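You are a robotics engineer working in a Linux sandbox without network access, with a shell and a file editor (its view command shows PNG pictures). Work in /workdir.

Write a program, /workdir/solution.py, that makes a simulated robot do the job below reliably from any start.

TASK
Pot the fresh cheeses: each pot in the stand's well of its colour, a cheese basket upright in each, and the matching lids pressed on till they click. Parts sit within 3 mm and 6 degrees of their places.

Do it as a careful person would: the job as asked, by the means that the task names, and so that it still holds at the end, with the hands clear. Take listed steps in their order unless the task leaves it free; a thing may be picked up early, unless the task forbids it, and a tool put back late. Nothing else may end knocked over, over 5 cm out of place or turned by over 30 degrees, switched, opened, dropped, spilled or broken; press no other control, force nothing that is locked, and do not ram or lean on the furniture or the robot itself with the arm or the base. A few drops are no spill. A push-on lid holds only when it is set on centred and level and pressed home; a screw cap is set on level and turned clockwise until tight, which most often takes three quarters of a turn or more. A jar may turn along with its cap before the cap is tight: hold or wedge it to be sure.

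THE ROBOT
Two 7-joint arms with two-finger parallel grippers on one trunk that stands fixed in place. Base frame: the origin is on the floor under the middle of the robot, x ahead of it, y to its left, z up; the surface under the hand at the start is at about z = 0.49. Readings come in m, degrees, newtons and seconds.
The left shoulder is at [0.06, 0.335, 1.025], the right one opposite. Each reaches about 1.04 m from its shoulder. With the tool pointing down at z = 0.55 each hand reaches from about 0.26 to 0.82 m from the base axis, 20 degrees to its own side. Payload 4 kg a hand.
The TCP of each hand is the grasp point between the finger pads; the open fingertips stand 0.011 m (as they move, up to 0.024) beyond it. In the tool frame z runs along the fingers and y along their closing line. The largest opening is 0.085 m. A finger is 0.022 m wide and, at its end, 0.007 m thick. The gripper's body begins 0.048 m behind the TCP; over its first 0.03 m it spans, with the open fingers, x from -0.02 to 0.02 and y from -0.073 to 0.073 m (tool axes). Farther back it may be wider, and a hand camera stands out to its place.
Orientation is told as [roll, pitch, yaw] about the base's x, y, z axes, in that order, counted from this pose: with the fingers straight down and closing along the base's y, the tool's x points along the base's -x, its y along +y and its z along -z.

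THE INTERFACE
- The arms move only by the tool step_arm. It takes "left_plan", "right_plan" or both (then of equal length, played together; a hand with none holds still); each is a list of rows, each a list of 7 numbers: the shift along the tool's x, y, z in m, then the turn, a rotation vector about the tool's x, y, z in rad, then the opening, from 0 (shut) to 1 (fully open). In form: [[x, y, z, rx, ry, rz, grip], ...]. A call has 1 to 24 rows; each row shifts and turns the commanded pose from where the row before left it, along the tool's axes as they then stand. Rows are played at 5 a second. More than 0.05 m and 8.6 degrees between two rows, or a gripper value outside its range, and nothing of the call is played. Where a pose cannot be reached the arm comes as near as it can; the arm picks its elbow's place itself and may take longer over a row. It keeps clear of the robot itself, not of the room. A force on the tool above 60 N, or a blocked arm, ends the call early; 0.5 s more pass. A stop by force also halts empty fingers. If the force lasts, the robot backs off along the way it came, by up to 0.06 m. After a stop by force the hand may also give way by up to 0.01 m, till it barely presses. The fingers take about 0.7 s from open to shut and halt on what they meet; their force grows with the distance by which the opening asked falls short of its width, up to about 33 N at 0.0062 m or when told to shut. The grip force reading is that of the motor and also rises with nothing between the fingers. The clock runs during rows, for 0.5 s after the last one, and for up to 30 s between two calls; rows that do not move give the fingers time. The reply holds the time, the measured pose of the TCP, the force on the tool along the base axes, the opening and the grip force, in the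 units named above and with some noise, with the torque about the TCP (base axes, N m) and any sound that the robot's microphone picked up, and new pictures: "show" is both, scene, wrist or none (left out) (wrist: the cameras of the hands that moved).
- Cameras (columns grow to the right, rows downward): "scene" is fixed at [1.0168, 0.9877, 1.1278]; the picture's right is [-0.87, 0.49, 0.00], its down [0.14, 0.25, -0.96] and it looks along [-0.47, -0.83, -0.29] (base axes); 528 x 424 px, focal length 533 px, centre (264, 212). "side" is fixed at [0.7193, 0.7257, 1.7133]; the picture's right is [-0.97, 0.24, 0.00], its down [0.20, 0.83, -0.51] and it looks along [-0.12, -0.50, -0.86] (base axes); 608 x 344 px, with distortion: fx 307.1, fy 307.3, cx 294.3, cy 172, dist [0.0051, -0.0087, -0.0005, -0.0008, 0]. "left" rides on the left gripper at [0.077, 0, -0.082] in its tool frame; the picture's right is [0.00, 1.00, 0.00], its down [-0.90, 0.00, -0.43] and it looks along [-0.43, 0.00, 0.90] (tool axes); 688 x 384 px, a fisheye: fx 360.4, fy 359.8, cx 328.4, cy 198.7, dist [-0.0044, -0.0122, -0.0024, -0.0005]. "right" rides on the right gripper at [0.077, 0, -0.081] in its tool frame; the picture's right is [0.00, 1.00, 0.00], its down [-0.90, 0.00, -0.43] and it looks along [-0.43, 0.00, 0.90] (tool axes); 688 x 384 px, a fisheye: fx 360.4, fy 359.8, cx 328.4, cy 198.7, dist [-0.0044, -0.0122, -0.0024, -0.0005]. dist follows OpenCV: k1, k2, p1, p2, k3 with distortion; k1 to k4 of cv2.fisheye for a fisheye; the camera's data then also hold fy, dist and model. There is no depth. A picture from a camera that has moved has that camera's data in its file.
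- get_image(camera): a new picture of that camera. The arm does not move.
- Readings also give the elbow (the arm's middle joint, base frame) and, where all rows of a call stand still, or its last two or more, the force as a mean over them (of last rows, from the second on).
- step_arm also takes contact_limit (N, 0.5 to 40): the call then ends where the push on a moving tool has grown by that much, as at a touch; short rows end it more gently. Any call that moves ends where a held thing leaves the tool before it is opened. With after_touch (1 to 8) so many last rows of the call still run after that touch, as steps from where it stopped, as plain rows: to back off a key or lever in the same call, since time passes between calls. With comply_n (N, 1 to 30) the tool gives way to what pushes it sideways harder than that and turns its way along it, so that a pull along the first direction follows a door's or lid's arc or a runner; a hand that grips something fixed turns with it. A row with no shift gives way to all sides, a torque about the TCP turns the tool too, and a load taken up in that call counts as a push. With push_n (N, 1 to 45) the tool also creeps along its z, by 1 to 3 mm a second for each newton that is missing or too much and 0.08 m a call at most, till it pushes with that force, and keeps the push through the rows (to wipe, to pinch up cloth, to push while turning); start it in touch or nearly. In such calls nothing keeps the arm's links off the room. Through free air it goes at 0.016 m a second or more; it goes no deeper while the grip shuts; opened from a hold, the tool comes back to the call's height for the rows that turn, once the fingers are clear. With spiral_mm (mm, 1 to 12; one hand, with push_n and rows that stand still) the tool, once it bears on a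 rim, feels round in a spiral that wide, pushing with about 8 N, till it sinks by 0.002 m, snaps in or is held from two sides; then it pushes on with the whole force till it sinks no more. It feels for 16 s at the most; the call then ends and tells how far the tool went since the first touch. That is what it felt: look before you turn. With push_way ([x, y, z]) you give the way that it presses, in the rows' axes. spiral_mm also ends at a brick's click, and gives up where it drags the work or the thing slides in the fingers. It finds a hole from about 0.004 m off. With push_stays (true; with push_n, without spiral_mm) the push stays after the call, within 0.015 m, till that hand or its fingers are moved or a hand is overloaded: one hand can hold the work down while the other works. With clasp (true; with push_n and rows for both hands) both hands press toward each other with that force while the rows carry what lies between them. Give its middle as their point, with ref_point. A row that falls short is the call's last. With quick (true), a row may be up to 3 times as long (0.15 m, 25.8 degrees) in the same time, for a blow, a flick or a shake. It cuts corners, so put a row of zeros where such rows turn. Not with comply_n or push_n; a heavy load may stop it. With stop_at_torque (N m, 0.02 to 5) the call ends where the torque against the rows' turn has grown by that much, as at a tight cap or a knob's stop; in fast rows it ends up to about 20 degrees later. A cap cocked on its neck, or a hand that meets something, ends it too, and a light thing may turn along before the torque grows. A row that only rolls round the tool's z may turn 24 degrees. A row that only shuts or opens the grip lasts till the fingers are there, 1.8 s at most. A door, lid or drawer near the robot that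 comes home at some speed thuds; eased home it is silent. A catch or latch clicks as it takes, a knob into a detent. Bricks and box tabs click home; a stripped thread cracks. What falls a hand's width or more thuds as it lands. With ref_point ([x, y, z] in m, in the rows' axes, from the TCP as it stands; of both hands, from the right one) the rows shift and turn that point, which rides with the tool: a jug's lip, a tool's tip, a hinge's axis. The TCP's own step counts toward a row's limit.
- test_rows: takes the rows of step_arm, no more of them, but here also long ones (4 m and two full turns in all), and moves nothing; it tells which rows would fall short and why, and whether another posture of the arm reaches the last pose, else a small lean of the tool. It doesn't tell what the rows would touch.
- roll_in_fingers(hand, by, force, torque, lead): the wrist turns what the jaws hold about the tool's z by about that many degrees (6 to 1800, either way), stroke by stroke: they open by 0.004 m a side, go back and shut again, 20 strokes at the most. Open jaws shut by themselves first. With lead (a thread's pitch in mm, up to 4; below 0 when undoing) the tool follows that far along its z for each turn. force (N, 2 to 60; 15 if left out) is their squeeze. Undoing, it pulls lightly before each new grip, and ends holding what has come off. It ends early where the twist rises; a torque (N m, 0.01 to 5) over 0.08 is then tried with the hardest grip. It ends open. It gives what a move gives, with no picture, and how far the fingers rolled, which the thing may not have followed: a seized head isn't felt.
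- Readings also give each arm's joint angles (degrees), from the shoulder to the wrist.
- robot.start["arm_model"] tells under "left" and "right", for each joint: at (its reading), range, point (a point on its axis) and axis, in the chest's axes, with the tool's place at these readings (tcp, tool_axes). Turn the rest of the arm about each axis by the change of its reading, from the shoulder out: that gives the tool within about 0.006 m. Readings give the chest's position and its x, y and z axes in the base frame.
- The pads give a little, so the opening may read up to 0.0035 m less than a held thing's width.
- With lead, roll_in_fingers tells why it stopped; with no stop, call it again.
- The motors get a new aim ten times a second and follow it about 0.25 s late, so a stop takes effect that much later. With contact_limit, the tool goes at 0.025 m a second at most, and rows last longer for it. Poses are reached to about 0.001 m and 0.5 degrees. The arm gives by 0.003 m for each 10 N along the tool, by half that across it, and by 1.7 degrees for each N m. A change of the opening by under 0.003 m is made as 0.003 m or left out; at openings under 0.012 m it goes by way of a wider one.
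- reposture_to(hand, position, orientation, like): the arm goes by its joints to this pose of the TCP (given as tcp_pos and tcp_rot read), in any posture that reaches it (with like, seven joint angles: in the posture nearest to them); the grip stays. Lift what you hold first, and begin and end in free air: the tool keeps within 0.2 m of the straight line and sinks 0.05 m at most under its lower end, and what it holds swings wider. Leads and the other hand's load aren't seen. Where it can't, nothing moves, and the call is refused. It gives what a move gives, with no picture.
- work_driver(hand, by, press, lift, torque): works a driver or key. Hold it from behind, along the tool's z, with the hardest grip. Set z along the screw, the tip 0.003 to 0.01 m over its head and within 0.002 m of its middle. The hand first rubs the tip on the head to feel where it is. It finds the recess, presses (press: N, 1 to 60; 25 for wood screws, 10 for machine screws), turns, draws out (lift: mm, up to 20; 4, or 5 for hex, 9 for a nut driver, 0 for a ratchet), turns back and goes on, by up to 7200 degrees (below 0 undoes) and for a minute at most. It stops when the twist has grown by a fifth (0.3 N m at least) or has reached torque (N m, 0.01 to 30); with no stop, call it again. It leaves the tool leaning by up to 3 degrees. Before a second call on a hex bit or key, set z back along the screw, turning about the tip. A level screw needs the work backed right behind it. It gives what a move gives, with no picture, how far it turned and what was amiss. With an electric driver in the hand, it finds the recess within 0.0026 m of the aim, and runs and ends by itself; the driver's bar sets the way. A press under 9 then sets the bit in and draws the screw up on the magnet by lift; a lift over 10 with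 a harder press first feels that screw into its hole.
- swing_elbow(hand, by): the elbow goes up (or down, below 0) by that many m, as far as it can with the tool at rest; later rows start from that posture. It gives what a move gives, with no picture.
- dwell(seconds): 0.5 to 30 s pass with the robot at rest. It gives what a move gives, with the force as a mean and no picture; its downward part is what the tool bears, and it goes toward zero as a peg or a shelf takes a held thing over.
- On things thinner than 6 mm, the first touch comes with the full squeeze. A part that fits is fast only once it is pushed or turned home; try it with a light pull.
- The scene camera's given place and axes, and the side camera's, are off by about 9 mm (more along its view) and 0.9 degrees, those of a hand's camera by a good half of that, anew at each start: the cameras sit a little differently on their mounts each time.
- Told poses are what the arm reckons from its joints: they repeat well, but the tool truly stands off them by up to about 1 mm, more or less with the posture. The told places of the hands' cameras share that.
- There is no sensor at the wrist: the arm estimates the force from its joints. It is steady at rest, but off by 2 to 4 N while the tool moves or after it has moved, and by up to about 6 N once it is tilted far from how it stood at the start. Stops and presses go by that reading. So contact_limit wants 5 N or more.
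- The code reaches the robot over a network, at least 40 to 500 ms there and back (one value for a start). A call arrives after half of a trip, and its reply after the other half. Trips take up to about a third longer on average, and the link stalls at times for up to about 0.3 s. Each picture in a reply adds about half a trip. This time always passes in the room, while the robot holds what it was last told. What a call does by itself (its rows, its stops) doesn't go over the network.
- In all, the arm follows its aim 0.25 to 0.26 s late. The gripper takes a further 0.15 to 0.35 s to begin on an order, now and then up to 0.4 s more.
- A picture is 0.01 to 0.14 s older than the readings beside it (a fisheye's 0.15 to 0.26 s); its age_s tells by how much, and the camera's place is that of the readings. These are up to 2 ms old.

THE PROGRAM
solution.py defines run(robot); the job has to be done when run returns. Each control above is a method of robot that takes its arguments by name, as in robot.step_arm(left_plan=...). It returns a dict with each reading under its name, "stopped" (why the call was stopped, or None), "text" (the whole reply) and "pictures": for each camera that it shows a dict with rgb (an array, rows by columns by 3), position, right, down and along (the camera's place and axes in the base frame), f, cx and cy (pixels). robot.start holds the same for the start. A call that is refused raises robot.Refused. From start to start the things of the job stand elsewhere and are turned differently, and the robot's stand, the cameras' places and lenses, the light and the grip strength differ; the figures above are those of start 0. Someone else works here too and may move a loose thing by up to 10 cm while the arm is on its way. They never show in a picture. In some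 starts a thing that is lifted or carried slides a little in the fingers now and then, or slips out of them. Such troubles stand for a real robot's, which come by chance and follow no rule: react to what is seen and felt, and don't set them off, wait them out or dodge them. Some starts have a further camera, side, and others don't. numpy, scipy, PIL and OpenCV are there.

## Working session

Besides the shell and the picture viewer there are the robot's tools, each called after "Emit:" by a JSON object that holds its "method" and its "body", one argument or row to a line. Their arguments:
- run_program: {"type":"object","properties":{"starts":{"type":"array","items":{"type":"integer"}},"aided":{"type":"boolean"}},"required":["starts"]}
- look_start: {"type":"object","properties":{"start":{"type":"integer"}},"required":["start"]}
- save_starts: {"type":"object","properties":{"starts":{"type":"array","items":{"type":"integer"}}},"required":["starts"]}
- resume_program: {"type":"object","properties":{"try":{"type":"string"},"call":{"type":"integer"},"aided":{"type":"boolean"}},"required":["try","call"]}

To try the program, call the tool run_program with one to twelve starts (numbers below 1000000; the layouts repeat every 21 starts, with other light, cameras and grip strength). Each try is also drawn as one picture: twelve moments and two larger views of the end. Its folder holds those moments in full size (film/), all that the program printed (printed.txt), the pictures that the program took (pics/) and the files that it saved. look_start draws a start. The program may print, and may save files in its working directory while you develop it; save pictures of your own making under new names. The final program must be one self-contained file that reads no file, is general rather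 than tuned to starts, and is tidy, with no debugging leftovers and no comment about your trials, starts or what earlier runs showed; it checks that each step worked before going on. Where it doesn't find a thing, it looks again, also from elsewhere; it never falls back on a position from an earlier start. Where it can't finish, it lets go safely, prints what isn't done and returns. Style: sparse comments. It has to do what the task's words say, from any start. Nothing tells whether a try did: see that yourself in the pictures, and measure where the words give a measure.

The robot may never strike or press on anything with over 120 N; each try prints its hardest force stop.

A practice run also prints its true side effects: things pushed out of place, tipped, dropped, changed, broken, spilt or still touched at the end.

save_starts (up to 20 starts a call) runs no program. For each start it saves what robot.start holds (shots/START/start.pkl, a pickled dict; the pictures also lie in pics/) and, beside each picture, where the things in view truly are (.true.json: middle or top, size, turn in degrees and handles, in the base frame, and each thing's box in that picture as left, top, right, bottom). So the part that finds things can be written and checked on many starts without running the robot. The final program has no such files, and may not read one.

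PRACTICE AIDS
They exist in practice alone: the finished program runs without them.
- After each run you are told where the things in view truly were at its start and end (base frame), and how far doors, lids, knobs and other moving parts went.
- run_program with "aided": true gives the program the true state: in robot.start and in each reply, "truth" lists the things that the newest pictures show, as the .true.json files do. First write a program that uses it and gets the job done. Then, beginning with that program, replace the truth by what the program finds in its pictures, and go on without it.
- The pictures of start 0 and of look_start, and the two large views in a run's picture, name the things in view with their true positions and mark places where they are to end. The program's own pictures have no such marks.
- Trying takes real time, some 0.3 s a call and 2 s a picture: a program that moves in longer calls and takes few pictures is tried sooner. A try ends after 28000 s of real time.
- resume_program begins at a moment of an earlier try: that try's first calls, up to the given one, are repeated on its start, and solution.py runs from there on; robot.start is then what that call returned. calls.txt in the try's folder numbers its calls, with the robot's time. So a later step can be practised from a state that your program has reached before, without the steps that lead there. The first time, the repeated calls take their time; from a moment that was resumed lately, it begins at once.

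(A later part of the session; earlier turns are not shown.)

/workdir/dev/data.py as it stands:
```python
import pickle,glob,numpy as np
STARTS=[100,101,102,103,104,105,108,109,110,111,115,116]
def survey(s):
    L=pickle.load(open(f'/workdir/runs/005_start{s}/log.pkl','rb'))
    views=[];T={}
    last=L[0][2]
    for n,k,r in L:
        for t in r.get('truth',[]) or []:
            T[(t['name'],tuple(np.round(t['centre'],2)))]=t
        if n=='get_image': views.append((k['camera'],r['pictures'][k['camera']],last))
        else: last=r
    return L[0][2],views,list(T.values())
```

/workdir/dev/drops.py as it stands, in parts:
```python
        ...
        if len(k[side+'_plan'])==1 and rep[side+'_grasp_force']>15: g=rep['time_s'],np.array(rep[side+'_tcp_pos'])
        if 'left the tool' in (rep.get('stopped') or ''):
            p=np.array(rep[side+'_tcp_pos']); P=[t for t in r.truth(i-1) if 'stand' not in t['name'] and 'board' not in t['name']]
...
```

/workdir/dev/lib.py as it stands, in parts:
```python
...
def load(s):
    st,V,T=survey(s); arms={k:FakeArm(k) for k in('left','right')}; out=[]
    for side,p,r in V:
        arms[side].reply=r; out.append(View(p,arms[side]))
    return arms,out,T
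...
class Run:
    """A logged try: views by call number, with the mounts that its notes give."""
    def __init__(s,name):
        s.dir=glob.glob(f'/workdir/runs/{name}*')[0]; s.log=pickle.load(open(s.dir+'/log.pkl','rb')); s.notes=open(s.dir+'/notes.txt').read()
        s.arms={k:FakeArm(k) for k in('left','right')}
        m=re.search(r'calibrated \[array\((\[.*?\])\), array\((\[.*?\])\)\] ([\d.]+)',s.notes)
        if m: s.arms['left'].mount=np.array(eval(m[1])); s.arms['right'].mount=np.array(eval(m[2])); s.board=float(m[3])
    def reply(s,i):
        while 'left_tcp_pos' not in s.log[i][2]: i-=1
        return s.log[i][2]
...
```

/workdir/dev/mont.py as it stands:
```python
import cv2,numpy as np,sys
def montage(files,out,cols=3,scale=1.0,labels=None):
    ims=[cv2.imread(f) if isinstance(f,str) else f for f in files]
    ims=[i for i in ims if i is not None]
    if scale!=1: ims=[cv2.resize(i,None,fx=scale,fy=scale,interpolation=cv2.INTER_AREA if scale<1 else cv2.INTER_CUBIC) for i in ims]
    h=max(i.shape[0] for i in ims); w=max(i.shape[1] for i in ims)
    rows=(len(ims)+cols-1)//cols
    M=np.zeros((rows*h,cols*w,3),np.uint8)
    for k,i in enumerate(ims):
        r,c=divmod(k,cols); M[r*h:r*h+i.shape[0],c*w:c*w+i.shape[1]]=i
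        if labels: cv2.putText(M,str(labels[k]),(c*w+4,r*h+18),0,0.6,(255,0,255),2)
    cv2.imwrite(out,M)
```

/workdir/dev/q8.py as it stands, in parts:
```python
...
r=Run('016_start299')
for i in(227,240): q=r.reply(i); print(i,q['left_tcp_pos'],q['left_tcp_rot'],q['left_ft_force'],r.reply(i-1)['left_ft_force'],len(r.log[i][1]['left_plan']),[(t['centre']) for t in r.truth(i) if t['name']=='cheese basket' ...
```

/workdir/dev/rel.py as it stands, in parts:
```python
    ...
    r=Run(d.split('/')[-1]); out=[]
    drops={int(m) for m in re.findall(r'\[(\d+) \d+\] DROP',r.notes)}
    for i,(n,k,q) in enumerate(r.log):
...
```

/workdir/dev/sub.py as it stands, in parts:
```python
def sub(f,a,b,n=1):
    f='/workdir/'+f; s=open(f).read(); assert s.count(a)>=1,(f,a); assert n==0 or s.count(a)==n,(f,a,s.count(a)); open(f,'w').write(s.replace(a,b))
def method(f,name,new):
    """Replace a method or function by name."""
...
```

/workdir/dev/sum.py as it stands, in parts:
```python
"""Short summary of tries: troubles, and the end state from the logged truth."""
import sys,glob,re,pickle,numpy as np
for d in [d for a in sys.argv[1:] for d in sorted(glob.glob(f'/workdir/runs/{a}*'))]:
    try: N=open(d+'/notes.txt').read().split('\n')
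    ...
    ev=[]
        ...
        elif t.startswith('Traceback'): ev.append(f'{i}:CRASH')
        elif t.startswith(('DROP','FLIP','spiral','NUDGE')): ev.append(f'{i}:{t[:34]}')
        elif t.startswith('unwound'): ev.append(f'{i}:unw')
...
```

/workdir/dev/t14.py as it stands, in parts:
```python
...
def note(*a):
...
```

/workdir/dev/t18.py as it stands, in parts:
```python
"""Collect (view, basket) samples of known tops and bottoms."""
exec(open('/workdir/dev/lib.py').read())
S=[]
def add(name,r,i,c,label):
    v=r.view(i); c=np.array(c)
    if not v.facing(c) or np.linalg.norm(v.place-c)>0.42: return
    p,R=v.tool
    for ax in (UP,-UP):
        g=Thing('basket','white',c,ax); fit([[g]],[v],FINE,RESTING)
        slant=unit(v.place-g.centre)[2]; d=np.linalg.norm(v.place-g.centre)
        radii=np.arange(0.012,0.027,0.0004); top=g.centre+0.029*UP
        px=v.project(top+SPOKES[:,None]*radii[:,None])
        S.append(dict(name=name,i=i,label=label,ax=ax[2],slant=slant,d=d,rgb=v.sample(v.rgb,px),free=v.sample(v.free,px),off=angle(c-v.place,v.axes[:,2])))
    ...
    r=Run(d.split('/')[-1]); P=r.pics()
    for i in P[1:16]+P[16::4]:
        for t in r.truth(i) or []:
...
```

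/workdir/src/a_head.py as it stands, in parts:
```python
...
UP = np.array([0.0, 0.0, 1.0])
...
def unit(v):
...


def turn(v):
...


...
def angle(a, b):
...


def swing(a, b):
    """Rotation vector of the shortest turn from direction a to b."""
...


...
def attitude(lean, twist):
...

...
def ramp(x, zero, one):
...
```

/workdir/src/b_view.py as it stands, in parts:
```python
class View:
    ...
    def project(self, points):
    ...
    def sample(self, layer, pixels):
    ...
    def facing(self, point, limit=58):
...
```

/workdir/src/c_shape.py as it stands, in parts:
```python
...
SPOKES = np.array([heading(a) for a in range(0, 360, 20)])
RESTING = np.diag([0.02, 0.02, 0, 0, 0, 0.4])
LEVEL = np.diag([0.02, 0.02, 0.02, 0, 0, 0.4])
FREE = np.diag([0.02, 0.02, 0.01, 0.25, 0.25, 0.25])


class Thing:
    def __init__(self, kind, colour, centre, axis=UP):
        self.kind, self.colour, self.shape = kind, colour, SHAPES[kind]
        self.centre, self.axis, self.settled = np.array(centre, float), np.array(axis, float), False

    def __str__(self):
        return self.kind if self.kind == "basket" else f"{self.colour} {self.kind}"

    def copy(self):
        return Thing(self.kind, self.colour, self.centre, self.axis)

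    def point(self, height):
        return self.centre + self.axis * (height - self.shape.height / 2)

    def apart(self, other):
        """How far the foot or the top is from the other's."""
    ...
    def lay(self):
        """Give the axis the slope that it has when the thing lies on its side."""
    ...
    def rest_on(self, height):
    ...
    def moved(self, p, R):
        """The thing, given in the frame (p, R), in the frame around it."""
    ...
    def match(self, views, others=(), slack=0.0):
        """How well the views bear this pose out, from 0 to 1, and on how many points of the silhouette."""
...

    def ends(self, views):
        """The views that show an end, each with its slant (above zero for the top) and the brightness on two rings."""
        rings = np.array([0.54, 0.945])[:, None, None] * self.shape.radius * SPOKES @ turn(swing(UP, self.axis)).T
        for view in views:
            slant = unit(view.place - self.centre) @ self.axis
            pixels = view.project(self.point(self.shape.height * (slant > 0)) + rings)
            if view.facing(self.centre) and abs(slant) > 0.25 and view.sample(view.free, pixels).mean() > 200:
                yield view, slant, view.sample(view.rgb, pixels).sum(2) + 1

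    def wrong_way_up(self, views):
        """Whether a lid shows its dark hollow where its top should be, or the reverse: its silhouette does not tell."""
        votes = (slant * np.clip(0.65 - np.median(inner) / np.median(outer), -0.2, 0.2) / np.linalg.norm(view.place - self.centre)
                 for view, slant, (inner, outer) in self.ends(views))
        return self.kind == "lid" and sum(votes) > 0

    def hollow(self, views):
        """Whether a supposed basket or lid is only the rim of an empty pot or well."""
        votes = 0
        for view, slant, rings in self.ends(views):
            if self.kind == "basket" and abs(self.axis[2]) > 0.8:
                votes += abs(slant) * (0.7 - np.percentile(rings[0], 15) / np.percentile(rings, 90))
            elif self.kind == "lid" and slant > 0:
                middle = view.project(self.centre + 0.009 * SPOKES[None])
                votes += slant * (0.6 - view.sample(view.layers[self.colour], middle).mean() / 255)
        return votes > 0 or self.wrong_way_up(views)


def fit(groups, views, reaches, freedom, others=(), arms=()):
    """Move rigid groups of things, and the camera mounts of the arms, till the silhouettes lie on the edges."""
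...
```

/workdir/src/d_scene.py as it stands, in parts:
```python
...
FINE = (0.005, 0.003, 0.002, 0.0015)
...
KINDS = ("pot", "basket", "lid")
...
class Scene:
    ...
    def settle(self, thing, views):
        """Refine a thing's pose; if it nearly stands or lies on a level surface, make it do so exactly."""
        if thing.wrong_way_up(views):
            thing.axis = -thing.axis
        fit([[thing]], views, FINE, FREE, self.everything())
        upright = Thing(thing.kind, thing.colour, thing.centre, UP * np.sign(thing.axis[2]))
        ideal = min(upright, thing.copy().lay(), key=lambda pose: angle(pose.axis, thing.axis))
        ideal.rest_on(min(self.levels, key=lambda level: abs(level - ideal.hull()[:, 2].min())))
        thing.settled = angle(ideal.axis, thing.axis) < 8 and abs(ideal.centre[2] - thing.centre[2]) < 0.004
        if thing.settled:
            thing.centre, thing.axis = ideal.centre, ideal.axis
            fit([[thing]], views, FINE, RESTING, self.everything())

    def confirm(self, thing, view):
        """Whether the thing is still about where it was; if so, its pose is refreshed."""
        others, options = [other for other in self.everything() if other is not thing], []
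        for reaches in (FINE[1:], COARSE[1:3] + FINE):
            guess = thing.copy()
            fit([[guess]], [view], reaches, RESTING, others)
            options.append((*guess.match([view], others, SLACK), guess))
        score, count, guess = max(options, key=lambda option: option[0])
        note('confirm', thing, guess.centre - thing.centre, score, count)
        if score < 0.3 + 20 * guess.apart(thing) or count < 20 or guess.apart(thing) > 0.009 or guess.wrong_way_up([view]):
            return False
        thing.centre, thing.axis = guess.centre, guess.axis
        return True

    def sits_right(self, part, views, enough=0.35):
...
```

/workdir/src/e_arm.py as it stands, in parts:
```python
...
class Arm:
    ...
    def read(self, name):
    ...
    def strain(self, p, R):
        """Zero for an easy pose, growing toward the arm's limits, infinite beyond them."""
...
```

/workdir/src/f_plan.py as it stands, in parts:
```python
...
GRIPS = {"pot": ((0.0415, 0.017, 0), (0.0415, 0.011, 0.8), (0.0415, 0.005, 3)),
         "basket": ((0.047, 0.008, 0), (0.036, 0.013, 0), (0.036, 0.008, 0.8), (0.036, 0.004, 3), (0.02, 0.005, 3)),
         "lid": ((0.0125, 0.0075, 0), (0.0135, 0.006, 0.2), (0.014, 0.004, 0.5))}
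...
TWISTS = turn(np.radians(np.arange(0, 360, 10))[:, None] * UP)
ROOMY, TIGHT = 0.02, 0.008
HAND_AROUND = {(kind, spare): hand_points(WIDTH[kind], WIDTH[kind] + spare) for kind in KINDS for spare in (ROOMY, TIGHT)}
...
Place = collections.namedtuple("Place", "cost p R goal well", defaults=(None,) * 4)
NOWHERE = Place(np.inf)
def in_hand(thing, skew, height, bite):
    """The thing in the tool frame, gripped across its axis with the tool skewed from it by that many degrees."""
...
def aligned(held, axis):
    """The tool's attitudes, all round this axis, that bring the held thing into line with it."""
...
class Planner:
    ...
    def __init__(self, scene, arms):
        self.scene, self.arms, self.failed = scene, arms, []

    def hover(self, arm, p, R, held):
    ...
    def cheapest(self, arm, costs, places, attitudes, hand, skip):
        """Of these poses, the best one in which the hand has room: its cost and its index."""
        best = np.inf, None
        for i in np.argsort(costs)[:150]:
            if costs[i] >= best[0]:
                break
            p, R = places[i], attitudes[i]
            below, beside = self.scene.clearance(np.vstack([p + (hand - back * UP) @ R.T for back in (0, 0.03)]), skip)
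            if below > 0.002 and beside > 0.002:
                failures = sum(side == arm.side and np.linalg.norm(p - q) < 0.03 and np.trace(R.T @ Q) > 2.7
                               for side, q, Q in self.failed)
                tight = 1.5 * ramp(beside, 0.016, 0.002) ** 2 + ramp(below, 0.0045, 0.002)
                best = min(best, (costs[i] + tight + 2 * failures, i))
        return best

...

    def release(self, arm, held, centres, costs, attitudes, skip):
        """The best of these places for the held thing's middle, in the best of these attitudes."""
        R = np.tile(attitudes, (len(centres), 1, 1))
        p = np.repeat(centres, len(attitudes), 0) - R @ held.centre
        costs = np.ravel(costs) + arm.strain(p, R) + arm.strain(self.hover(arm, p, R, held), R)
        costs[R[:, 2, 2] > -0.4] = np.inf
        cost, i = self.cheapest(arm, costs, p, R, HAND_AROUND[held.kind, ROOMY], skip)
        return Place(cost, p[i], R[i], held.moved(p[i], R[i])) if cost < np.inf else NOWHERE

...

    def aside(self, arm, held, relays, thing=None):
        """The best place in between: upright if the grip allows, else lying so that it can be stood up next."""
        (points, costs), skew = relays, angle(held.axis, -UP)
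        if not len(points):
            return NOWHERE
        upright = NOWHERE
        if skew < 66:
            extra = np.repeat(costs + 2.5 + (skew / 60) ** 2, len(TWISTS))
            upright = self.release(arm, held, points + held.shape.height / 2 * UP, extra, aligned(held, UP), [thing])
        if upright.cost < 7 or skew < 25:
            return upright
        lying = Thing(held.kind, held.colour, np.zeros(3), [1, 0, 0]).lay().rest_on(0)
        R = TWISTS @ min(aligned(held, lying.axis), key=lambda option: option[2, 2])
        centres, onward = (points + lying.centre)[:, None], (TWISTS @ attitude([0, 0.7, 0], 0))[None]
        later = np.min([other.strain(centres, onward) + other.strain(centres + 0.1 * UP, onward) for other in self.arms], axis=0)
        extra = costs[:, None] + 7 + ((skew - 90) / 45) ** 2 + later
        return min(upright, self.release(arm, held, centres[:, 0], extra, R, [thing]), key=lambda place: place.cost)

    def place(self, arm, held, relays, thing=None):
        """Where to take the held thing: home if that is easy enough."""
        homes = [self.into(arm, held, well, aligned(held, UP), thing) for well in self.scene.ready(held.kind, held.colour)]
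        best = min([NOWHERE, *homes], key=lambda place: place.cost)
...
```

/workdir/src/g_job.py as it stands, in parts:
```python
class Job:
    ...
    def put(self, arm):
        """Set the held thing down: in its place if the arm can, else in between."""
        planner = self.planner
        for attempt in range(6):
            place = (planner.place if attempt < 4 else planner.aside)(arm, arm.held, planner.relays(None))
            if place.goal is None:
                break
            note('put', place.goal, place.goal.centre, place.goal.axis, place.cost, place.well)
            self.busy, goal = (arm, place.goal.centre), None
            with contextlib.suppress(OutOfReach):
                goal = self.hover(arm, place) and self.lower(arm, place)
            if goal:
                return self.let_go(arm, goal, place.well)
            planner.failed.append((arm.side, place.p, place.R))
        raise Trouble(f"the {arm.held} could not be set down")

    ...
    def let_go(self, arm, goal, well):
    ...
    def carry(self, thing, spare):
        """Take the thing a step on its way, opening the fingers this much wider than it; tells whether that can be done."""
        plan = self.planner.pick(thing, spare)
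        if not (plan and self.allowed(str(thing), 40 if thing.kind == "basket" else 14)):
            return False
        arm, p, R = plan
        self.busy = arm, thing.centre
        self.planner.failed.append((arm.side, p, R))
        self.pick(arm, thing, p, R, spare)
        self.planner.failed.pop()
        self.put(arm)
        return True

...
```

View /workdir/v/a.png

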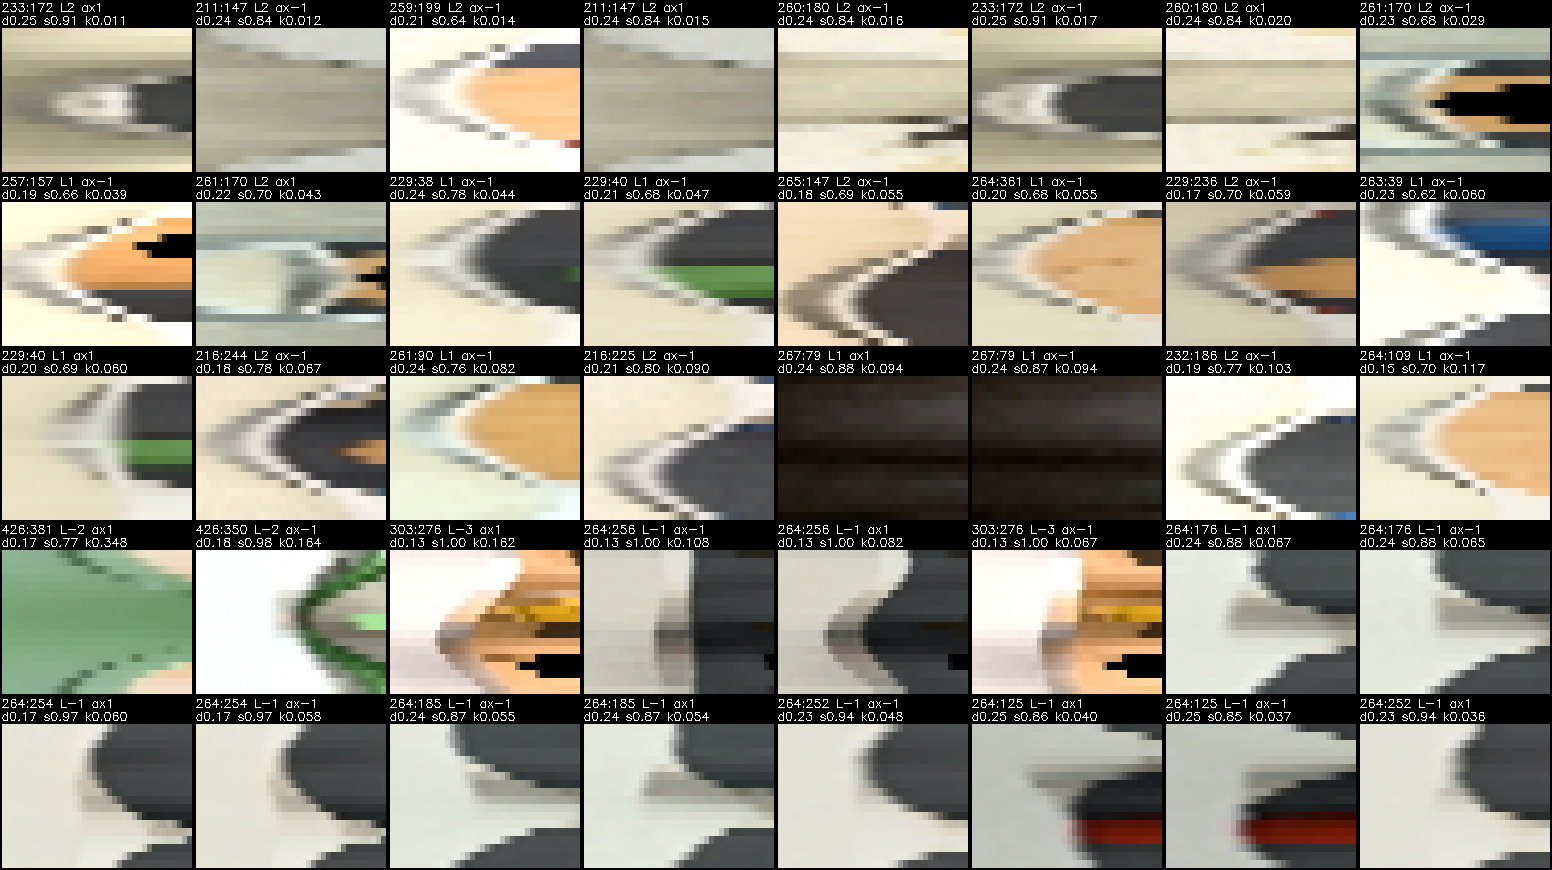

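```bash
cd /workdir && python3 - <<'E'
s=open('dev/t18.py').read()
s=s.replace("""    p,R=v.tool
""","""    p,R=v.tool
    if v.width<0.0605 and name!='426' or name=='426' and i>314 and v.width<0.0605: return
""")
s=s.replace("px=v.project(top+SPOKES[:,None]*radii[:,None])","px=v.project(top+np.dstack([*np.mgrid[-60:61,-60:61]*0.0005,np.zeros((121,121))]))")
s=s.replace("P[1:16]+P[16::4]","P[1:16:2]+P[16::3]")
open('dev/t18.py','w').write(s)
E
python3 dev/t18.py; cat > dev/t19.py <<'E'
import pickle,numpy as np,cv2,collections,sys
S=pickle.load(open('/workdir/dev/rings.pkl','rb'))
rr=np.hypot(*np.mgrid[-45:46,-45:46])*.5
def stat(s,K=7,r0=20,w=.6,cap=.3):
    g=s['rgb'].min(2).astype(np.float32)
    if s['free'][15:-15,15:-15][rr<22].mean()<200: return np.nan
    c=cv2.morphologyEx(g,cv2.MORPH_CLOSE,cv2.getStructuringElement(cv2.MORPH_ELLIPSE,(K,K)))
    k=np.minimum((c-g)/(np.median(g[40:-40,40:-40])+1),cap)*(s['free']>200)
    ring=np.float32(np.abs(rr-r0)<w)
    return cv2.matchTemplate(np.float32(k),ring/ring.sum(),cv2.TM_CCORR).max()
for kw in (dict(),dict(r0=19.5),dict(r0=20.5),dict(K=5),dict(K=9,cap=.15)):
  print(kw)
  for lo,hi in ((0,.2),(.2,.3),(.3,.42)):
    for sl,sh in((.25,.6),(.6,1.1)):
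      out=[]
      for lab in (1,2,-1,-2,-3):
        x=np.array([stat(s,**kw) for s in S if s['label']==lab and lo<=s['d']<hi and sl<=s['slant']<sh]); x=x[~np.isnan(x)]
        if len(x): out.append(f'{lab}: n={len(x)} '+' '.join('%.0f'%(1000*v) for v in np.percentile(x,[0,2,10,50] if lab>0 else [50,100])))
      print(' ',hi,sl,' | '.join(out))
E
python3 dev/t19.py
```

```text
Counter({1: 1218, 2: 210, -1: 48, -3: 32, -2: 10})
{}
  0.2 0.25 -3: n=2 10 10
  0.2 0.6 1: n=143 73 80 95 125 | -1: n=10 17 30 | -3: n=4 27 38
  0.3 0.25 1: n=2 89 89 89 90 | -1: n=2 7 7 | -3: n=4 10 13
  0.3 0.6 1: n=159 19 59 76 116 | 2: n=50 41 41 56 102 | -1: n=8 16 26 | -2: n=10 41 70 | -3: n=4 10 14
  0.42 0.25 1: n=22 15 16 16 39 | 2: n=4 16 16 16 30 | -1: n=2 15 15
  0.42 0.6 1: n=269 2 5 24 60 | 2: n=22 44 45 58 98 | -3: n=16 6 9
{'r0': 19.5}
  0.2 0.25 -3: n=2 11 11
  0.2 0.6 1: n=143 92 116 140 191 | -1: n=10 17 26 | -3: n=4 25 35
  0.3 0.25 1: n=2 105 105 105 106 | -1: n=2 7 7 | -3: n=4 11 14
  0.3 0.6 1: n=159 21 70 87 159 | 2: n=50 49 50 65 123 | -1: n=8 14 27 | -2: n=10 41 68 | -3: n=4 10 13
  0.42 0.25 1: n=22 16 16 17 44 | 2: n=4 17 17 17 41 | -1: n=2 15 16
  0.42 0.6 1: n=269 2 5 29 70 | 2: n=22 53 53 62 115 | -3: n=16 6 9
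{'r0': 20.5}
  0.2 0.25 -3: n=2 9 9
  0.2 0.6 1: n=143 60 71 81 101 | -1: n=10 16 29 | -3: n=4 24 33
  0.3 0.25 1: n=2 72 73 73 73 | -1: n=2 6 6 | -3: n=4 11 15
  0.3 0.6 1: n=159 18 48 71 96 | 2: n=50 33 33 52 87 | -1: n=8 17 26 | -2: n=10 42 71 | -3: n=4 10 13
  0.42 0.25 1: n=22 15 15 15 36 | 2: n=4 15 15 15 28 | -1: n=2 15 15
  0.42 0.6 1: n=269 2 4 21 52 | 2: n=22 36 37 51 85 | -3: n=16 6 10
{'K': 5}
  0.2 0.25 -3: n=2 5 5
  0.2 0.6 1: n=143 43 57 68 99 | -1: n=10 12 22 | -3: n=4 20 29
  0.3 0.25 1: n=2 52 53 53 54 | -1: n=2 4 4 | -3: n=4 6 7
  0.3 0.6 1: n=159 12 36 52 85 | 2: n=50 24 24 38 67 | -1: n=8 11 17 | -2: n=10 26 50 | -3: n=4 6 9
  0.42 0.25 1: n=22 8 9 11 23 | 2: n=4 10 10 10 16 | -1: n=2 10 10
  0.42 0.6 1: n=269 2 3 16 39 | 2: n=22 25 26 37 63 | -3: n=16 4 5
{'K': 9, 'cap': 0.15}
  0.2 0.25 -3: n=2 15 15
  0.2 0.6 1: n=143 62 64 73 85 | -1: n=10 18 26 | -3: n=4 32 41
  0.3 0.25 1: n=2 80 80 80 80 | -1: n=2 9 9 | -3: n=4 15 21
  0.3 0.6 1: n=159 24 44 58 82 | 2: n=50 46 47 55 73 | -1: n=8 18 26 | -2: n=10 40 47 | -3: n=4 13 18
  0.42 0.25 1: n=22 21 21 24 46 | 2: n=4 22 22 22 42 | -1: n=2 21 21
  0.42 0.6 1: n=269 3 7 29 58 | 2: n=22 49 49 57 75 | -3: n=16 9 16
```

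```bash
cd /workdir && python3 - <<'E'
exec(open('/workdir/dev/lib.py').read())
for d in sorted(glob.glob('/workdir/runs/0*')):
    try: N=open(d+'/notes.txt').read()
    except Exception: continue
    if 'left the tool' not in N: continue
    r=Run(d.split('/')[-1]); drops=[int(x) for x in re.findall(r'\[(\d+) \d+\] DROP',N)]
    for i,(n,k,q) in enumerate(r.log):
        if 'left the tool' in str(q.get('stopped')) and not any(0<=i-j<4 for j in drops):
            side='left' if 'left_plan' in k else 'right'; ar=[(int(a),w) for a,w in re.findall(r'\[(\d+) \d+\] around (\D+?) \[',N) if int(a)<i][-1]
            print(d[14:],i,ar[1],'calls since grip',i-ar[0]-1,np.round(q[side+'_tcp_pos'],2),'picked at',np.round(r.reply(ar[0])[side+'_tcp_pos'],2),q['stopped'][8:18],len(k[side+'_plan']))
E
cat dev/sub.py
```

```text
007_start230 177 basket calls since grip 1 [0.69 0.53 0.96] picked at [0.7  0.53 0.85] in row 5 ( 5
008_start211 162 basket calls since grip 1 [ 0.69 -0.11  0.95] picked at [ 0.71 -0.14  0.84] in row 5 ( 5
008_start211 178 basket calls since grip 1 [ 0.67 -0.12  0.96] picked at [ 0.69 -0.12  0.84] in row 5 ( 5
008_start232 43 blue pot calls since grip 1 [0.55 0.03 0.94] picked at [0.55 0.03 0.83] in row 5 ( 5
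009_start263 244 green lid calls since grip 2 [0.53 0.33 0.93] picked at [0.44 0.43 0.8 ] in row 9 ( 18
009_start264 118 red pot calls since grip 1 [0.45 0.38 0.94] picked at [0.45 0.38 0.83] in row 5 ( 5
009_start264 262 basket calls since grip 1 [0.5  0.56 0.95] picked at [0.5  0.56 0.84] in row 5 ( 5
009_start264 278 basket calls since grip 1 [0.51 0.42 0.92] picked at [0.51 0.47 0.81] in row 5 ( 5
009_start270 236 basket calls since grip 2 [0.42 0.06 0.94] picked at [ 0.6  -0.33  0.8 ] in row 24  24
011_start275 197 basket calls since grip 1 [ 0.6  -0.3   0.92] picked at [ 0.61 -0.26  0.81] in row 5 ( 5
011_start281 167 basket calls since grip 2 [0.59 0.31 0.96] picked at [0.52 0.44 0.85] in row 6 ( 11
011_start286 169 basket calls since grip 1 [ 0.6  -0.01  0.95] picked at [ 0.6  -0.01  0.84] in row 5 ( 5
016_start299 162 yellow pot calls since grip 1 [ 0.52 -0.08  0.94] picked at [ 0.52 -0.08  0.83] in row 5 ( 5
016_start299 213 basket calls since grip 1 [ 0.62 -0.12  0.95] picked at [ 0.63 -0.12  0.84] in row 5 ( 5
016_start299 298 basket calls since grip 1 [0.38 0.   0.96] picked at [0.38 0.   0.83] in row 5 ( 5
016_start299 370 basket calls since grip 1 [ 0.54 -0.08  0.95] picked at [ 0.54 -0.08  0.84] in row 5 ( 5
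016_start299 386 basket calls since grip 1 [ 0.46 -0.15  0.92] picked at [ 0.49 -0.12  0.81] in row 5 ( 5
016_start303 262 basket calls since grip 1 [ 0.65 -0.21  0.95] picked at [ 0.67 -0.22  0.84] in row 5 ( 5
016_start305 198 green pot calls since grip 9 [0.61 0.19 0.92] picked at [ 0.38 -0.02  0.81] in row 3 ( 10
017_start426 198 basket calls since grip 1 [ 0.62 -0.01  0.95] picked at [ 0.62 -0.02  0.84] in row 5 ( 5
017_start429 77 blue pot calls since grip 1 [ 0.6  -0.02  0.94] picked at [ 0.6  -0.03  0.83] in row 5 ( 5
def sub(f,a,b,n=1):
    f='/workdir/'+f; s=open(f).read(); assert s.count(a)>=1,(f,a); assert n==0 or s.count(a)==n,(f,a,s.count(a)); open(f,'w').write(s.replace(a,b))
def method(f,name,new):
    """Replace a method or function by name."""
    import re
    f='/workdir/'+f; s=open(f).read(); m=re.search(r'(?m)^( *)def %s\('%name,s); assert m,name
    ind=len(m[1]); lines=s[m.start():].split('\n'); k=1
    while k<len(lines) and (not lines[k].strip() or len(lines[k])-len(lines[k].lstrip())>ind): k+=1
    while not lines[k-1].strip(): k-=1
    rest='\n'.join(lines[k:])
    open(f,'w').write(s[:m.start()]+(new.strip('\n')+'\n' if new.strip() else '')+(rest if new.strip() else rest[1:]))
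```

```bash
cd /workdir && cp -r src /tmp/src_017 && python3 - <<'E'
exec(open('dev/sub.py').read())
method('src/c_shape.py','ends','''
    def ends(self, views):
        """For each view that shows an end: its slant (above zero for the top), its distance and that end seen square on."""
        plane = PATCH @ turn(swing(UP, self.axis)).T
        for view in views:
            slant = unit(view.place - self.centre) @ self.axis
            if view.facing(self.centre) and abs(slant) > 0.25:
                pixels = view.project(self.point(self.shape.height * (slant > 0)) + plane)
                if view.sample(view.free, pixels)[band(0, self.shape.radius)].mean() > 200:
                    yield view, slant, np.linalg.norm(view.place - self.centre), view.sample(view.rgb, pixels).astype(np.float32)
''')
method('src/c_shape.py','wrong_way_up','''
    def wrong_way_up(self, views):
        """Whether the ends in view show the thing to be the other way round: its silhouette hardly tells."""
        votes = 0
        for _, slant, distance, face in self.ends(views if self.kind != "pot" else ()):
            if self.kind == "lid":
                # A lid's hollow side is dark within its skirt.
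                inner, outer = (np.median(face[band(r - 0.0005, r + 0.0005)].sum(1)) + 1 for r in (0.016, 0.028))
                votes += slant * np.clip(inner / outer - 0.65, -0.2, 0.2) / distance
            else:
                # A basket's top has a dark groove between wall and cheese, which may fade from afar.
                excess = groove(face) - np.interp(distance, (0.2, 0.35), (0.055, 0.025))
                votes += slant * max(excess, excess * ramp(distance, 0.34, 0.2))
        return votes < 0
''')
method('src/c_shape.py','hollow','''
    def hollow(self, views):
        """Whether a supposed basket or lid is only the rim of an empty pot or well."""
        votes = 0
        for view, slant, _, face in self.ends(views):
            if self.kind == "basket" and abs(self.axis[2]) > 0.8:
                inner, outer = (face[band(r - 0.0005, r + 0.0005)].sum(1) + 1 for r in (0.012, 0.021))
                votes += abs(slant) * (0.7 - np.percentile(inner, 15) / np.percentile(np.append(inner, outer), 90))
            elif self.kind == "lid" and slant > 0:
                middle = view.project(self.centre + 0.009 * SPOKES[None])
                votes += slant * (0.6 - view.sample(view.layers[self.colour], middle).mean() / 255)
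        return votes > 0 or self.wrong_way_up(views)
''')
sub('src/c_shape.py','''FREE = np.diag([0.02, 0.02, 0.01, 0.25, 0.25, 0.25])
''','''FREE = np.diag([0.02, 0.02, 0.01, 0.25, 0.25, 0.25])
PATCH = np.dstack([*np.mgrid[-60:61, -60:61] * 0.0005, np.zeros((121, 121))])
RADII = np.linalg.norm(PATCH, axis=2)


def band(inner, outer):
    return (RADII >= inner) & (RADII < outer)


def groove(face):
    """The depth of the darkest thin ring as wide as a cheese near the middle of this picture of an end."""
    white = face.min(2)
    dips = cv2.morphologyEx(white, cv2.MORPH_BLACKHAT, cv2.getStructuringElement(cv2.MORPH_ELLIPSE, (7, 7)))
    dips = np.minimum(dips / (np.median(white[band(0, 0.012)]) + 1), 0.3)
    ring = band(0.0189, 0.0201)[14:-14, 14:-14]
    return cv2.matchTemplate(np.float32(dips), np.float32(ring / ring.sum()), cv2.TM_CCORR).max()
''')
sub('src/d_scene.py','''        if score < 0.3 + 20 * guess.apart(thing) or count < 20 or guess.apart(thing) > 0.009 or guess.wrong_way_up([view]):
            return False
        thing.centre, thing.axis = guess.centre, guess.axis
        return True
''','''        if score < 0.3 + 20 * guess.apart(thing) or count < 20 or guess.apart(thing) > 0.009:
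            return False
        reverse = guess.wrong_way_up([view])
        note('REVERSE', thing) if reverse else 0
        thing.centre, thing.axis = guess.centre, -guess.axis if reverse else guess.axis
        return not reverse
''')
sub('src/d_scene.py','''        if thing.wrong_way_up(views):
            thing.axis = -thing.axis
''','''        if thing.wrong_way_up(views):
            note('FLIP', thing, thing.axis.round(1))
            thing.axis = -thing.axis
''')
# planner: look-ahead room for the next grip, rising price of detours
sub('src/f_plan.py','''        self.scene, self.arms, self.failed = scene, arms, []
''','''        self.scene, self.arms = scene, arms
        self.avoided, self.detours = [], 0
''')
sub('src/f_plan.py','''                failures = sum(side == arm.side and np.linalg.norm(p - q) < 0.03 and np.trace(R.T @ Q) > 2.7
                               for side, q, Q in self.failed)''','''                repeats = sum(side == arm.side and np.linalg.norm(p - q) < 0.03 and np.trace(R.T @ Q) > 2.7
                              for side, q, Q in self.avoided)''')
sub('src/f_plan.py','2 * failures','2 * repeats')
sub('src/f_plan.py','''    def release(self, arm, held, centres, costs, attitudes, skip):
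        """The best of these places for the held thing's middle, in the best of these attitudes."""''','''    def release(self, arm, held, centres, costs, attitudes, skip, also=()):
        """The best of these places for the held thing's middle, in the best of these attitudes; also: points that need room too."""''')
sub('src/f_plan.py','''HAND_AROUND[held.kind, ROOMY], skip)
        return Place(cost, p[i], R[i], held''','''np.vstack([HAND_AROUND[held.kind, ROOMY], *also]), skip)
        return Place(cost, p[i], R[i], held''')
method('src/f_plan.py','aside','''
    def aside(self, arm, held, relays, thing=None):
        """The best place in between: upright if the grip allows, else lying so that it can be stood up next."""
        (points, costs), skew = relays, angle(held.axis, -UP)
        if not len(points):
            return NOWHERE
        upright = NOWHERE
        if skew < 66:
            extra = np.repeat(costs + 2.5 + self.detours + (skew / 60) ** 2, len(TWISTS))
            upright = self.release(arm, held, points + held.shape.height / 2 * UP, extra, aligned(held, UP), [thing])
        if upright.cost < 7 or skew < 25:
            return upright
        lying = Thing(held.kind, held.colour, np.zeros(3), [1, 0, 0]).lay().rest_on(0)
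        R, next_R = min(aligned(held, lying.axis), key=lambda option: option[2, 2]), attitude([0, 0.7, 0], 0)
        centres, onward = (points + lying.centre)[:, None], (TWISTS @ next_R)[None]
        later = np.min([other.strain(centres, onward) + other.strain(centres + 0.1 * UP, onward) for other in self.arms], axis=0)
        extra = costs[:, None] + 7 + 2 * self.detours + ((skew - 90) / 45) ** 2 + later
        next_hand = held.centre + (HAND_AROUND[held.kind, ROOMY] - 0.02 * UP) @ next_R.T @ R
        laid = self.release(arm, held, centres[:, 0], extra, TWISTS @ R, [thing], [next_hand])
        return min(upright, laid, key=lambda place: place.cost)
''')
sub('src/g_job.py','self.planner.failed','self.planner.avoided',2)
sub('src/g_job.py','''            if goal:
                return self.let_go(arm, goal, place.well)
            planner.failed.append((arm.side, place.p, place.R))
''','''            if not (goal and goal.axis[2] > 0.5):
                planner.avoided.append((arm.side, place.p, place.R))
            if goal:
                planner.detours = 0 if place.well else planner.detours + 1
                return self.let_go(arm, goal, place.well)
''')
sub('dev/sum.py',"'DROP','FLIP'","'DROP','FLIP','REVERSE'")
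E
python3 - <<'E'
exec(open('/workdir/dev/lib.py').read())
for k in KINDS:
    for g in GRIPS[k][:2]: print(k,g,[in_hand(Thing(k,'red',[0,0,0]),s,*g[:2]).centre for s in (-50,50)])
E
cat dev/t14.py
```

```text
pot (0.0415, 0.017, 0) [array([-0.013,  0.   ,  0.013]), array([0.013, 0.   , 0.013])]
pot (0.0415, 0.011, 0.8) [array([-0.013,  0.   ,  0.019]), array([0.013, 0.   , 0.019])]
basket (0.047, 0.008, 0) [array([-0.014,  0.   ,  0.026]), array([0.014, 0.   , 0.026])]
basket (0.036, 0.013, 0) [array([-0.005,  0.   ,  0.013]), array([0.005, 0.   , 0.013])]
lid (0.0125, 0.0075, 0) [array([-0.001,  0.   ,  0.012]), array([0.001, 0.   , 0.012])]
lid (0.0135, 0.006, 0.2) [array([-0.002,  0.   ,  0.014]), array([0.002, 0.   , 0.014])]
"""Offline: redo the detection of the survey from logged views and compare with the truth."""
exec(open('/workdir/dev/lib.py').read())
import time
tries=[]
def note(*a):
    if a[0]=='try': tries.append(a)
for name in sys.argv[1:]:
    r=Run(name); end=int(re.search(r'\[(\d+) \d+\] calibrated',r.notes)[1]); P=[i for i in r.pics() if i<=end][1:]
    V=[r.view(j) for j in P]; T={}
    for j in P:
        for t in r.truth(j) or []: T[t['name'],tuple(np.round(t['centre'],2))]=t
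    things=true_things(list(T.values())); sc=Scene(things[:4]); sc.follow_stand(V); tries.clear(); t0=time.time(); sc.detect(V)
    err=[min(np.linalg.norm(t.centre-u.centre)+(t.kind!=u.kind)+(u.axis[2]<.9) for u in sc.loose) for t in things[4:]]
    m=sorted(round(float(a[7]),2) for a in tries)
    print(name[-3:],len(sc.loose),len(things)-4,'err %.4f'%max(err),'merits',m[:6],'%.0fs'%(time.time()-t0),flush=True)
    for t,e in zip(things[4:],err):
        if e>.004: print('   missed',t,t.centre)
    for u in sc.loose:
        if min(np.linalg.norm(t.centre-u.centre)+(t.kind!=u.kind)+(u.axis[2]<.9) for t in things[4:])>.004: print('   phantom',u,u.centre,u.axis,[round(float(a[7]),2) for a in tries if a[4] is u])
```

```bash
cd /workdir && cat > dev/t20.py <<'E'
"""False alarms and misses of wrong_way_up on the close views of logged tries."""
exec(open('/workdir/dev/lib.py').read())
out=collections.defaultdict(list)
def score(t,v):
    e=list(t.ends([v]))
    return (groove(e[0][3]),e[0][1],e[0][2]) if e else None
for d in [d for a in sys.argv[1:] for d in sorted(glob.glob(f'/workdir/runs/{a}*'))]:
    r=Run(d.split('/')[-1]); L=r.notes.split('\n'); last=None; armed=False; conf=[]
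    for l in L:
        m=re.match(r'\[(\d+) \d+\] (.*)',l)
        if not m: continue
        i,t=int(m[1]),m[2]
        k=re.match(r'put (basket|\w+ lid) \[(.*?)\].*well$',t)
        if k: last=Thing(k[1].split()[-1],k[1].split()[0] if 'lid' in k[1] else 'white',np.array(k[2].split(),float)); armed=True
        elif re.match('pick|put|TROUBLE',t): armed=False; conf=[]
        if t.startswith('seated') and armed and r.log[i][0]=='get_image':
            armed=False; v=r.view(i); w=last.wrong_way_up([v]); out['seated',last.kind].append(w)
            if w: print('seated wrong',d[14:],i,last,score(last,v))
        if t.startswith('confirm'): conf.append(i)
        k=re.match(r'around (basket|\w+ lid) \[(.*?)\] \[(.*?)\]',t)
        if k:
            th=Thing(k[1].split()[-1],k[1].split()[0] if 'lid' in k[1] else 'white',np.array(k[2].split(),float),np.array(k[3].split(),float)).moved(*r.view(i).tool)
            for j in conf[-2:]:
                v=r.view(j); s=score(th,v); w=th.wrong_way_up([v]); f=Thing(th.kind,th.colour,th.centre,-th.axis); fit([[f]],[v],FINE,RESTING)
                out['confirm',th.kind,'end' if s else 'no end'].append(w)
                if s: out['flipped',th.kind].append(f.wrong_way_up([v]))
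                if w or s and not f.wrong_way_up([v]): print('confirm',d[14:],j,th,th.axis.round(1),'wrong' if w else 'flip missed',np.round(s,3),np.round(score(f,v) or 0,3))
for k,v in out.items(): print(k,len(v),sum(v))
E
(python3 dev/t20.py 008 009 010 > /tmp/a.txt 2>&1 &  python3 dev/t20.py 011 016 017 > /tmp/b.txt 2>&1; wait); cat /tmp/a.txt /tmp/b.txt | cut -c1-170 | head -70
```

```text
confirm 008_start211 188 basket [0.1 1.  0. ] wrong [0.043 0.41  0.248] [ 0.032 -0.402  0.247]
confirm 008_start211 190 basket [0.1 1.  0. ] wrong [0.043 0.373 0.166] [ 0.036 -0.367  0.165]
confirm 008_start229 205 basket [-0. -1.  0.] wrong [0.042 0.386 0.233] [ 0.026 -0.379  0.232]
confirm 008_start229 207 basket [-0. -1.  0.] wrong [0.032 0.338 0.149] [ 0.033 -0.334  0.149]
confirm 008_start238 108 basket [1. 0. 0.] wrong [0.017 0.264 0.17 ] [ 0.022 -0.253  0.17 ]
confirm 009_start259 107 basket [1. 0. 0.] wrong [0.028 0.289 0.161] [ 0.029 -0.277  0.161]
confirm 009_start266 157 basket [-0. -1. -0.] wrong [0.036 0.363 0.237] [ 0.024 -0.357  0.237]
confirm 009_start266 159 basket [-0. -1. -0.] wrong [0.02  0.309 0.153] [ 0.024 -0.305  0.153]
confirm 009_start269 176 basket [-0. -1. -0.] wrong [0.025 0.356 0.246] [ 0.022 -0.35   0.246]
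confirm 009_start269 178 basket [-0. -1. -0.] wrong [0.011 0.299 0.163] [ 0.026 -0.286  0.162]
confirm 009_start270 229 basket [ 0. -1. -0.] wrong [0.044 0.348 0.254] [ 0.032 -0.343  0.254]
confirm 009_start270 231 basket [ 0. -1. -0.] wrong [0.034 0.317 0.158] [ 0.037 -0.328  0.158]
confirm 010_start260 36 red lid [-0. -0. -1.] wrong [ 0.073 -0.863  0.265] [0.071 0.861 0.265]
confirm 010_start260 38 red lid [-0. -0. -1.] wrong [ 0.111 -0.862  0.168] [0.111 0.858 0.168]
confirm 010_start260 53 red lid [ 0.5 -0.9 -0. ] wrong [0.199 0.355 0.258] [ 0.205 -0.362  0.259]
confirm 010_start260 55 red lid [ 0.5 -0.9 -0. ] wrong [0.22  0.303 0.163] [ 0.207 -0.312  0.164]
confirm 010_start260 76 basket [ 0. -0. -1.] wrong [ 0.131 -0.848  0.249] [0.129 0.851 0.248]
confirm 010_start260 78 basket [ 0. -0. -1.] wrong [ 0.232 -0.871  0.167] [0.233 0.876 0.166]
confirm 010_start260 261 red lid [ 0. -0.  1.] wrong [0.262 0.933 0.226] [ 0.261 -0.936  0.226]
confirm 010_start260 263 red lid [ 0. -0.  1.] wrong [0.263 0.857 0.154] [ 0.259 -0.862  0.153]
confirm 010_start260 343 red lid [-0. -0.  1.] wrong [0.247 0.927 0.212] [ 0.25  -0.928  0.212]
confirm 010_start260 345 red lid [-0. -0.  1.] wrong [0.264 0.858 0.154] [ 0.261 -0.86   0.154]
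confirm 010_start260 429 red lid [0. 0. 1.] wrong [0.214 0.984 0.224] [ 0.214 -0.984  0.224]
confirm 010_start260 431 red lid [0. 0. 1.] wrong [0.246 0.948 0.163] [ 0.248 -0.948  0.163]
confirm 010_start260 462 red lid [0. 0. 1.] wrong [0.202 1.    0.228] [ 0.202 -1.     0.228]
confirm 010_start260 464 red lid [0. 0. 1.] wrong [0.22  0.99  0.164] [ 0.209 -0.991  0.164]
confirm 010_start264 37 green lid [-0.  0. -1.] wrong [ 0.047 -0.7    0.227] [0.046 0.694 0.229]
confirm 010_start264 39 green lid [-0.  0. -1.] wrong [ 0.06  -0.548  0.161] [0.059 0.542 0.163]
confirm 010_start264 62 green lid [-0.2 -1.   0. ] flip missed [0.093 0.362 0.238] [ 0.098 -0.369  0.239]
confirm 010_start264 64 green lid [-0.2 -1.   0. ] flip missed [0.117 0.283 0.165] [ 0.115 -0.291  0.165]
confirm 010_start264 89 basket [ 0.  0. -1.] wrong [ 0.206 -0.931  0.235] [0.207 0.933 0.234]
confirm 010_start264 91 basket [ 0.  0. -1.] wrong [ 0.275 -0.962  0.167] [0.278 0.966 0.166]
confirm 010_start264 107 basket [0.8 0.6 0. ] wrong [0.013 0.741 0.245] [ 0.014 -0.733  0.242]
confirm 010_start264 109 basket [0.8 0.6 0. ] wrong [0.029 0.878 0.177] [ 0.03  -0.871  0.173]
confirm 010_start264 330 basket [-0.6  0.8 -0. ] flip missed [0.052 0.353 0.243] [ 0.036 -0.346  0.242]
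confirm 010_start264 332 basket [-0.6  0.8 -0. ] wrong [0.018 0.292 0.16 ] [ 0.024 -0.278  0.16 ]
confirm 010_start264 447 green lid [-0. -0.  1.] wrong [0.176 0.943 0.233] [ 0.169 -0.946  0.233]
confirm 010_start264 449 green lid [-0. -0.  1.] wrong [0.181 0.877 0.161] [ 0.193 -0.881  0.16 ]
confirm 010_start264 528 green lid [-0.  0.  1.] wrong [0.181 0.937 0.22 ] [ 0.169 -0.937  0.22 ]
confirm 010_start264 530 green lid [-0.  0.  1.] wrong [0.178 0.88  0.16 ] [ 0.191 -0.881  0.159]
confirm 010_start264 611 green lid [-0.  0.  1.] wrong [0.17  0.936 0.22 ] [ 0.17  -0.938  0.219]
confirm 010_start264 613 green lid [-0.  0.  1.] wrong [0.196 0.877 0.16 ] [ 0.192 -0.88   0.16 ]
confirm 010_start264 694 green lid [ 0. -0.  1.] wrong [0.158 0.937 0.219] [ 0.156 -0.938  0.219]
confirm 010_start264 696 green lid [ 0. -0.  1.] wrong [0.181 0.879 0.16 ] [ 0.197 -0.88   0.16 ]
confirm 010_start264 711 green lid [-0. -0.  1.] wrong [0.159 0.937 0.219] [ 0.155 -0.937  0.219]
confirm 010_start264 713 green lid [-0. -0.  1.] wrong [0.184 0.881 0.16 ] [ 0.181 -0.882  0.16 ]
confirm 010_start264 728 green lid [0. 0. 1.] wrong [0.182 0.936 0.219] [ 0.184 -0.937  0.219]
confirm 010_start264 730 green lid [0. 0. 1.] wrong [0.187 0.879 0.159] [ 0.196 -0.88   0.159]
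confirm 010_start264 745 green lid [ 0. -0.  1.] wrong [0.182 0.937 0.219] [ 0.178 -0.938  0.219]
confirm 010_start264 747 green lid [ 0. -0.  1.] wrong [0.183 0.878 0.16 ] [ 0.188 -0.879  0.16 ]
confirm 010_start264 762 green lid [-0. -0.  1.] wrong [0.195 0.937 0.219] [ 0.202 -0.938  0.218]
confirm 010_start264 764 green lid [-0. -0.  1.] wrong [0.164 0.877 0.16 ] [ 0.164 -0.879  0.159]
confirm 010_start264 779 green lid [0. 0. 1.] wrong [0.168 0.936 0.219] [ 0.164 -0.937  0.219]
confirm 010_start264 781 green lid [0. 0. 1.] wrong [0.161 0.876 0.16 ] [ 0.181 -0.878  0.16 ]
confirm 010_start264 796 green lid [ 0. -0.  1.] wrong [0.177 0.937 0.219] [ 0.161 -0.938  0.219]
confirm 010_start264 798 green lid [ 0. -0.  1.] wrong [0.18  0.876 0.16 ] [ 0.186 -0.878  0.159]
confirm 010_start264 813 green lid [0. 0. 1.] wrong [0.171 0.937 0.219] [ 0.176 -0.937  0.218]
confirm 010_start264 815 green lid [0. 0. 1.] wrong [0.161 0.878 0.16 ] [ 0.171 -0.879  0.16 ]
confirm 010_start264 830 green lid [-0.  0.  1.] wrong [0.18  0.938 0.219] [ 0.17  -0.939  0.219]
confirm 010_start264 832 green lid [-0.  0.  1.] wrong [0.157 0.874 0.16 ] [ 0.169 -0.876  0.16 ]
confirm 010_start272 38 green lid [ 0.  0. -1.] wrong [ 0.069 -0.942  0.252] [0.067 0.94  0.252]
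confirm 010_start272 40 green lid [ 0.  0. -1.] wrong [ 0.082 -0.964  0.169] [0.083 0.964 0.169]
confirm 010_start272 55 green lid [0.7 0.7 0. ] wrong [0.128 0.351 0.252] [ 0.128 -0.351  0.253]
confirm 010_start272 57 green lid [0.7 0.7 0. ] wrong [0.151 0.293 0.165] [ 0.173 -0.297  0.165]
confirm 010_start272 79 basket [-0. -0. -1.] wrong [ 0.06  -0.857  0.24 ] [0.062 0.862 0.239]
confirm 010_start272 81 basket [-0. -0. -1.] wrong [ 0.215 -0.882  0.158] [0.212 0.887 0.157]
confirm 010_start272 100 basket [-0.  1. -0.] wrong [0.009 0.341 0.24 ] [ 0.013 -0.334  0.239]
confirm 010_start272 102 basket [-0.  1. -0.] wrong [0.012 0.302 0.161] [ 0.016 -0.29   0.16 ]
confirm 010_start272 291 basket [ 0. -0.  1.] wrong [0.01  0.938 0.229] [ 0.01  -0.936  0.229]
confirm 010_start272 293 basket [ 0. -0.  1.] wrong [0.018 0.893 0.178] [ 0.018 -0.89   0.179]
```

```bash
cd /workdir && python3 - <<'E'
exec(open('dev/sub.py').read())
sub('src/c_shape.py','''            else:
                # A basket's top''','''            elif abs(slant) > 0.6:
                # A basket's top''')
sub('dev/t20.py',"return (groove(e[0][3]),e[0][1],e[0][2]) if e else None","return (groove(e[0][3]),e[0][1],e[0][2]) if e and (t.kind=='lid' or abs(e[0][1])>.6) else None")
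E
(python3 dev/t20.py 007 008 009 011 > /tmp/a.txt 2>&1 &  python3 dev/t20.py 016 017 > /tmp/b.txt 2>&1; wait); cat /tmp/a.txt /tmp/b.txt | cut -c1-170 | head -50
```

```text
confirm 011_start275 229 basket [-0.7 -0.7  0. ] wrong [ 0.084 -0.703  0.141] [0.138 0.715 0.144]
('confirm', 'basket', 'end') 292 1
('flipped', 'basket') 292 291
('seated', 'basket') 131 0
('confirm', 'basket', 'no end') 62 0
('confirm', 'lid', 'end') 288 0
('flipped', 'lid') 288 288
('seated', 'lid') 130 0
confirm 017_start426 244 basket [ 0.  0. -1.] wrong [ 0.111 -0.946  0.251] [0.111 0.949 0.25 ]
confirm 017_start426 246 basket [ 0.  0. -1.] wrong [ 0.263 -0.976  0.171] [0.267 0.979 0.17 ]
confirm 017_start426 278 basket [ 0. -0.  1.] wrong [0.01  0.954 0.218] [ 0.01  -0.953  0.218]
confirm 017_start426 280 basket [ 0. -0.  1.] wrong [0.018 0.913 0.167] [ 0.017 -0.911  0.168]
seated wrong 017_start426 314 basket (np.float32(0.039897114), np.float64(0.9048297943931798), np.float64(0.2298651871190671))
('confirm', 'basket', 'end') 189 4
('flipped', 'basket') 189 185
('seated', 'basket') 75 1
('confirm', 'basket', 'no end') 51 0
('confirm', 'lid', 'end') 180 0
('flipped', 'lid') 180 180
('seated', 'lid') 75 0
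```

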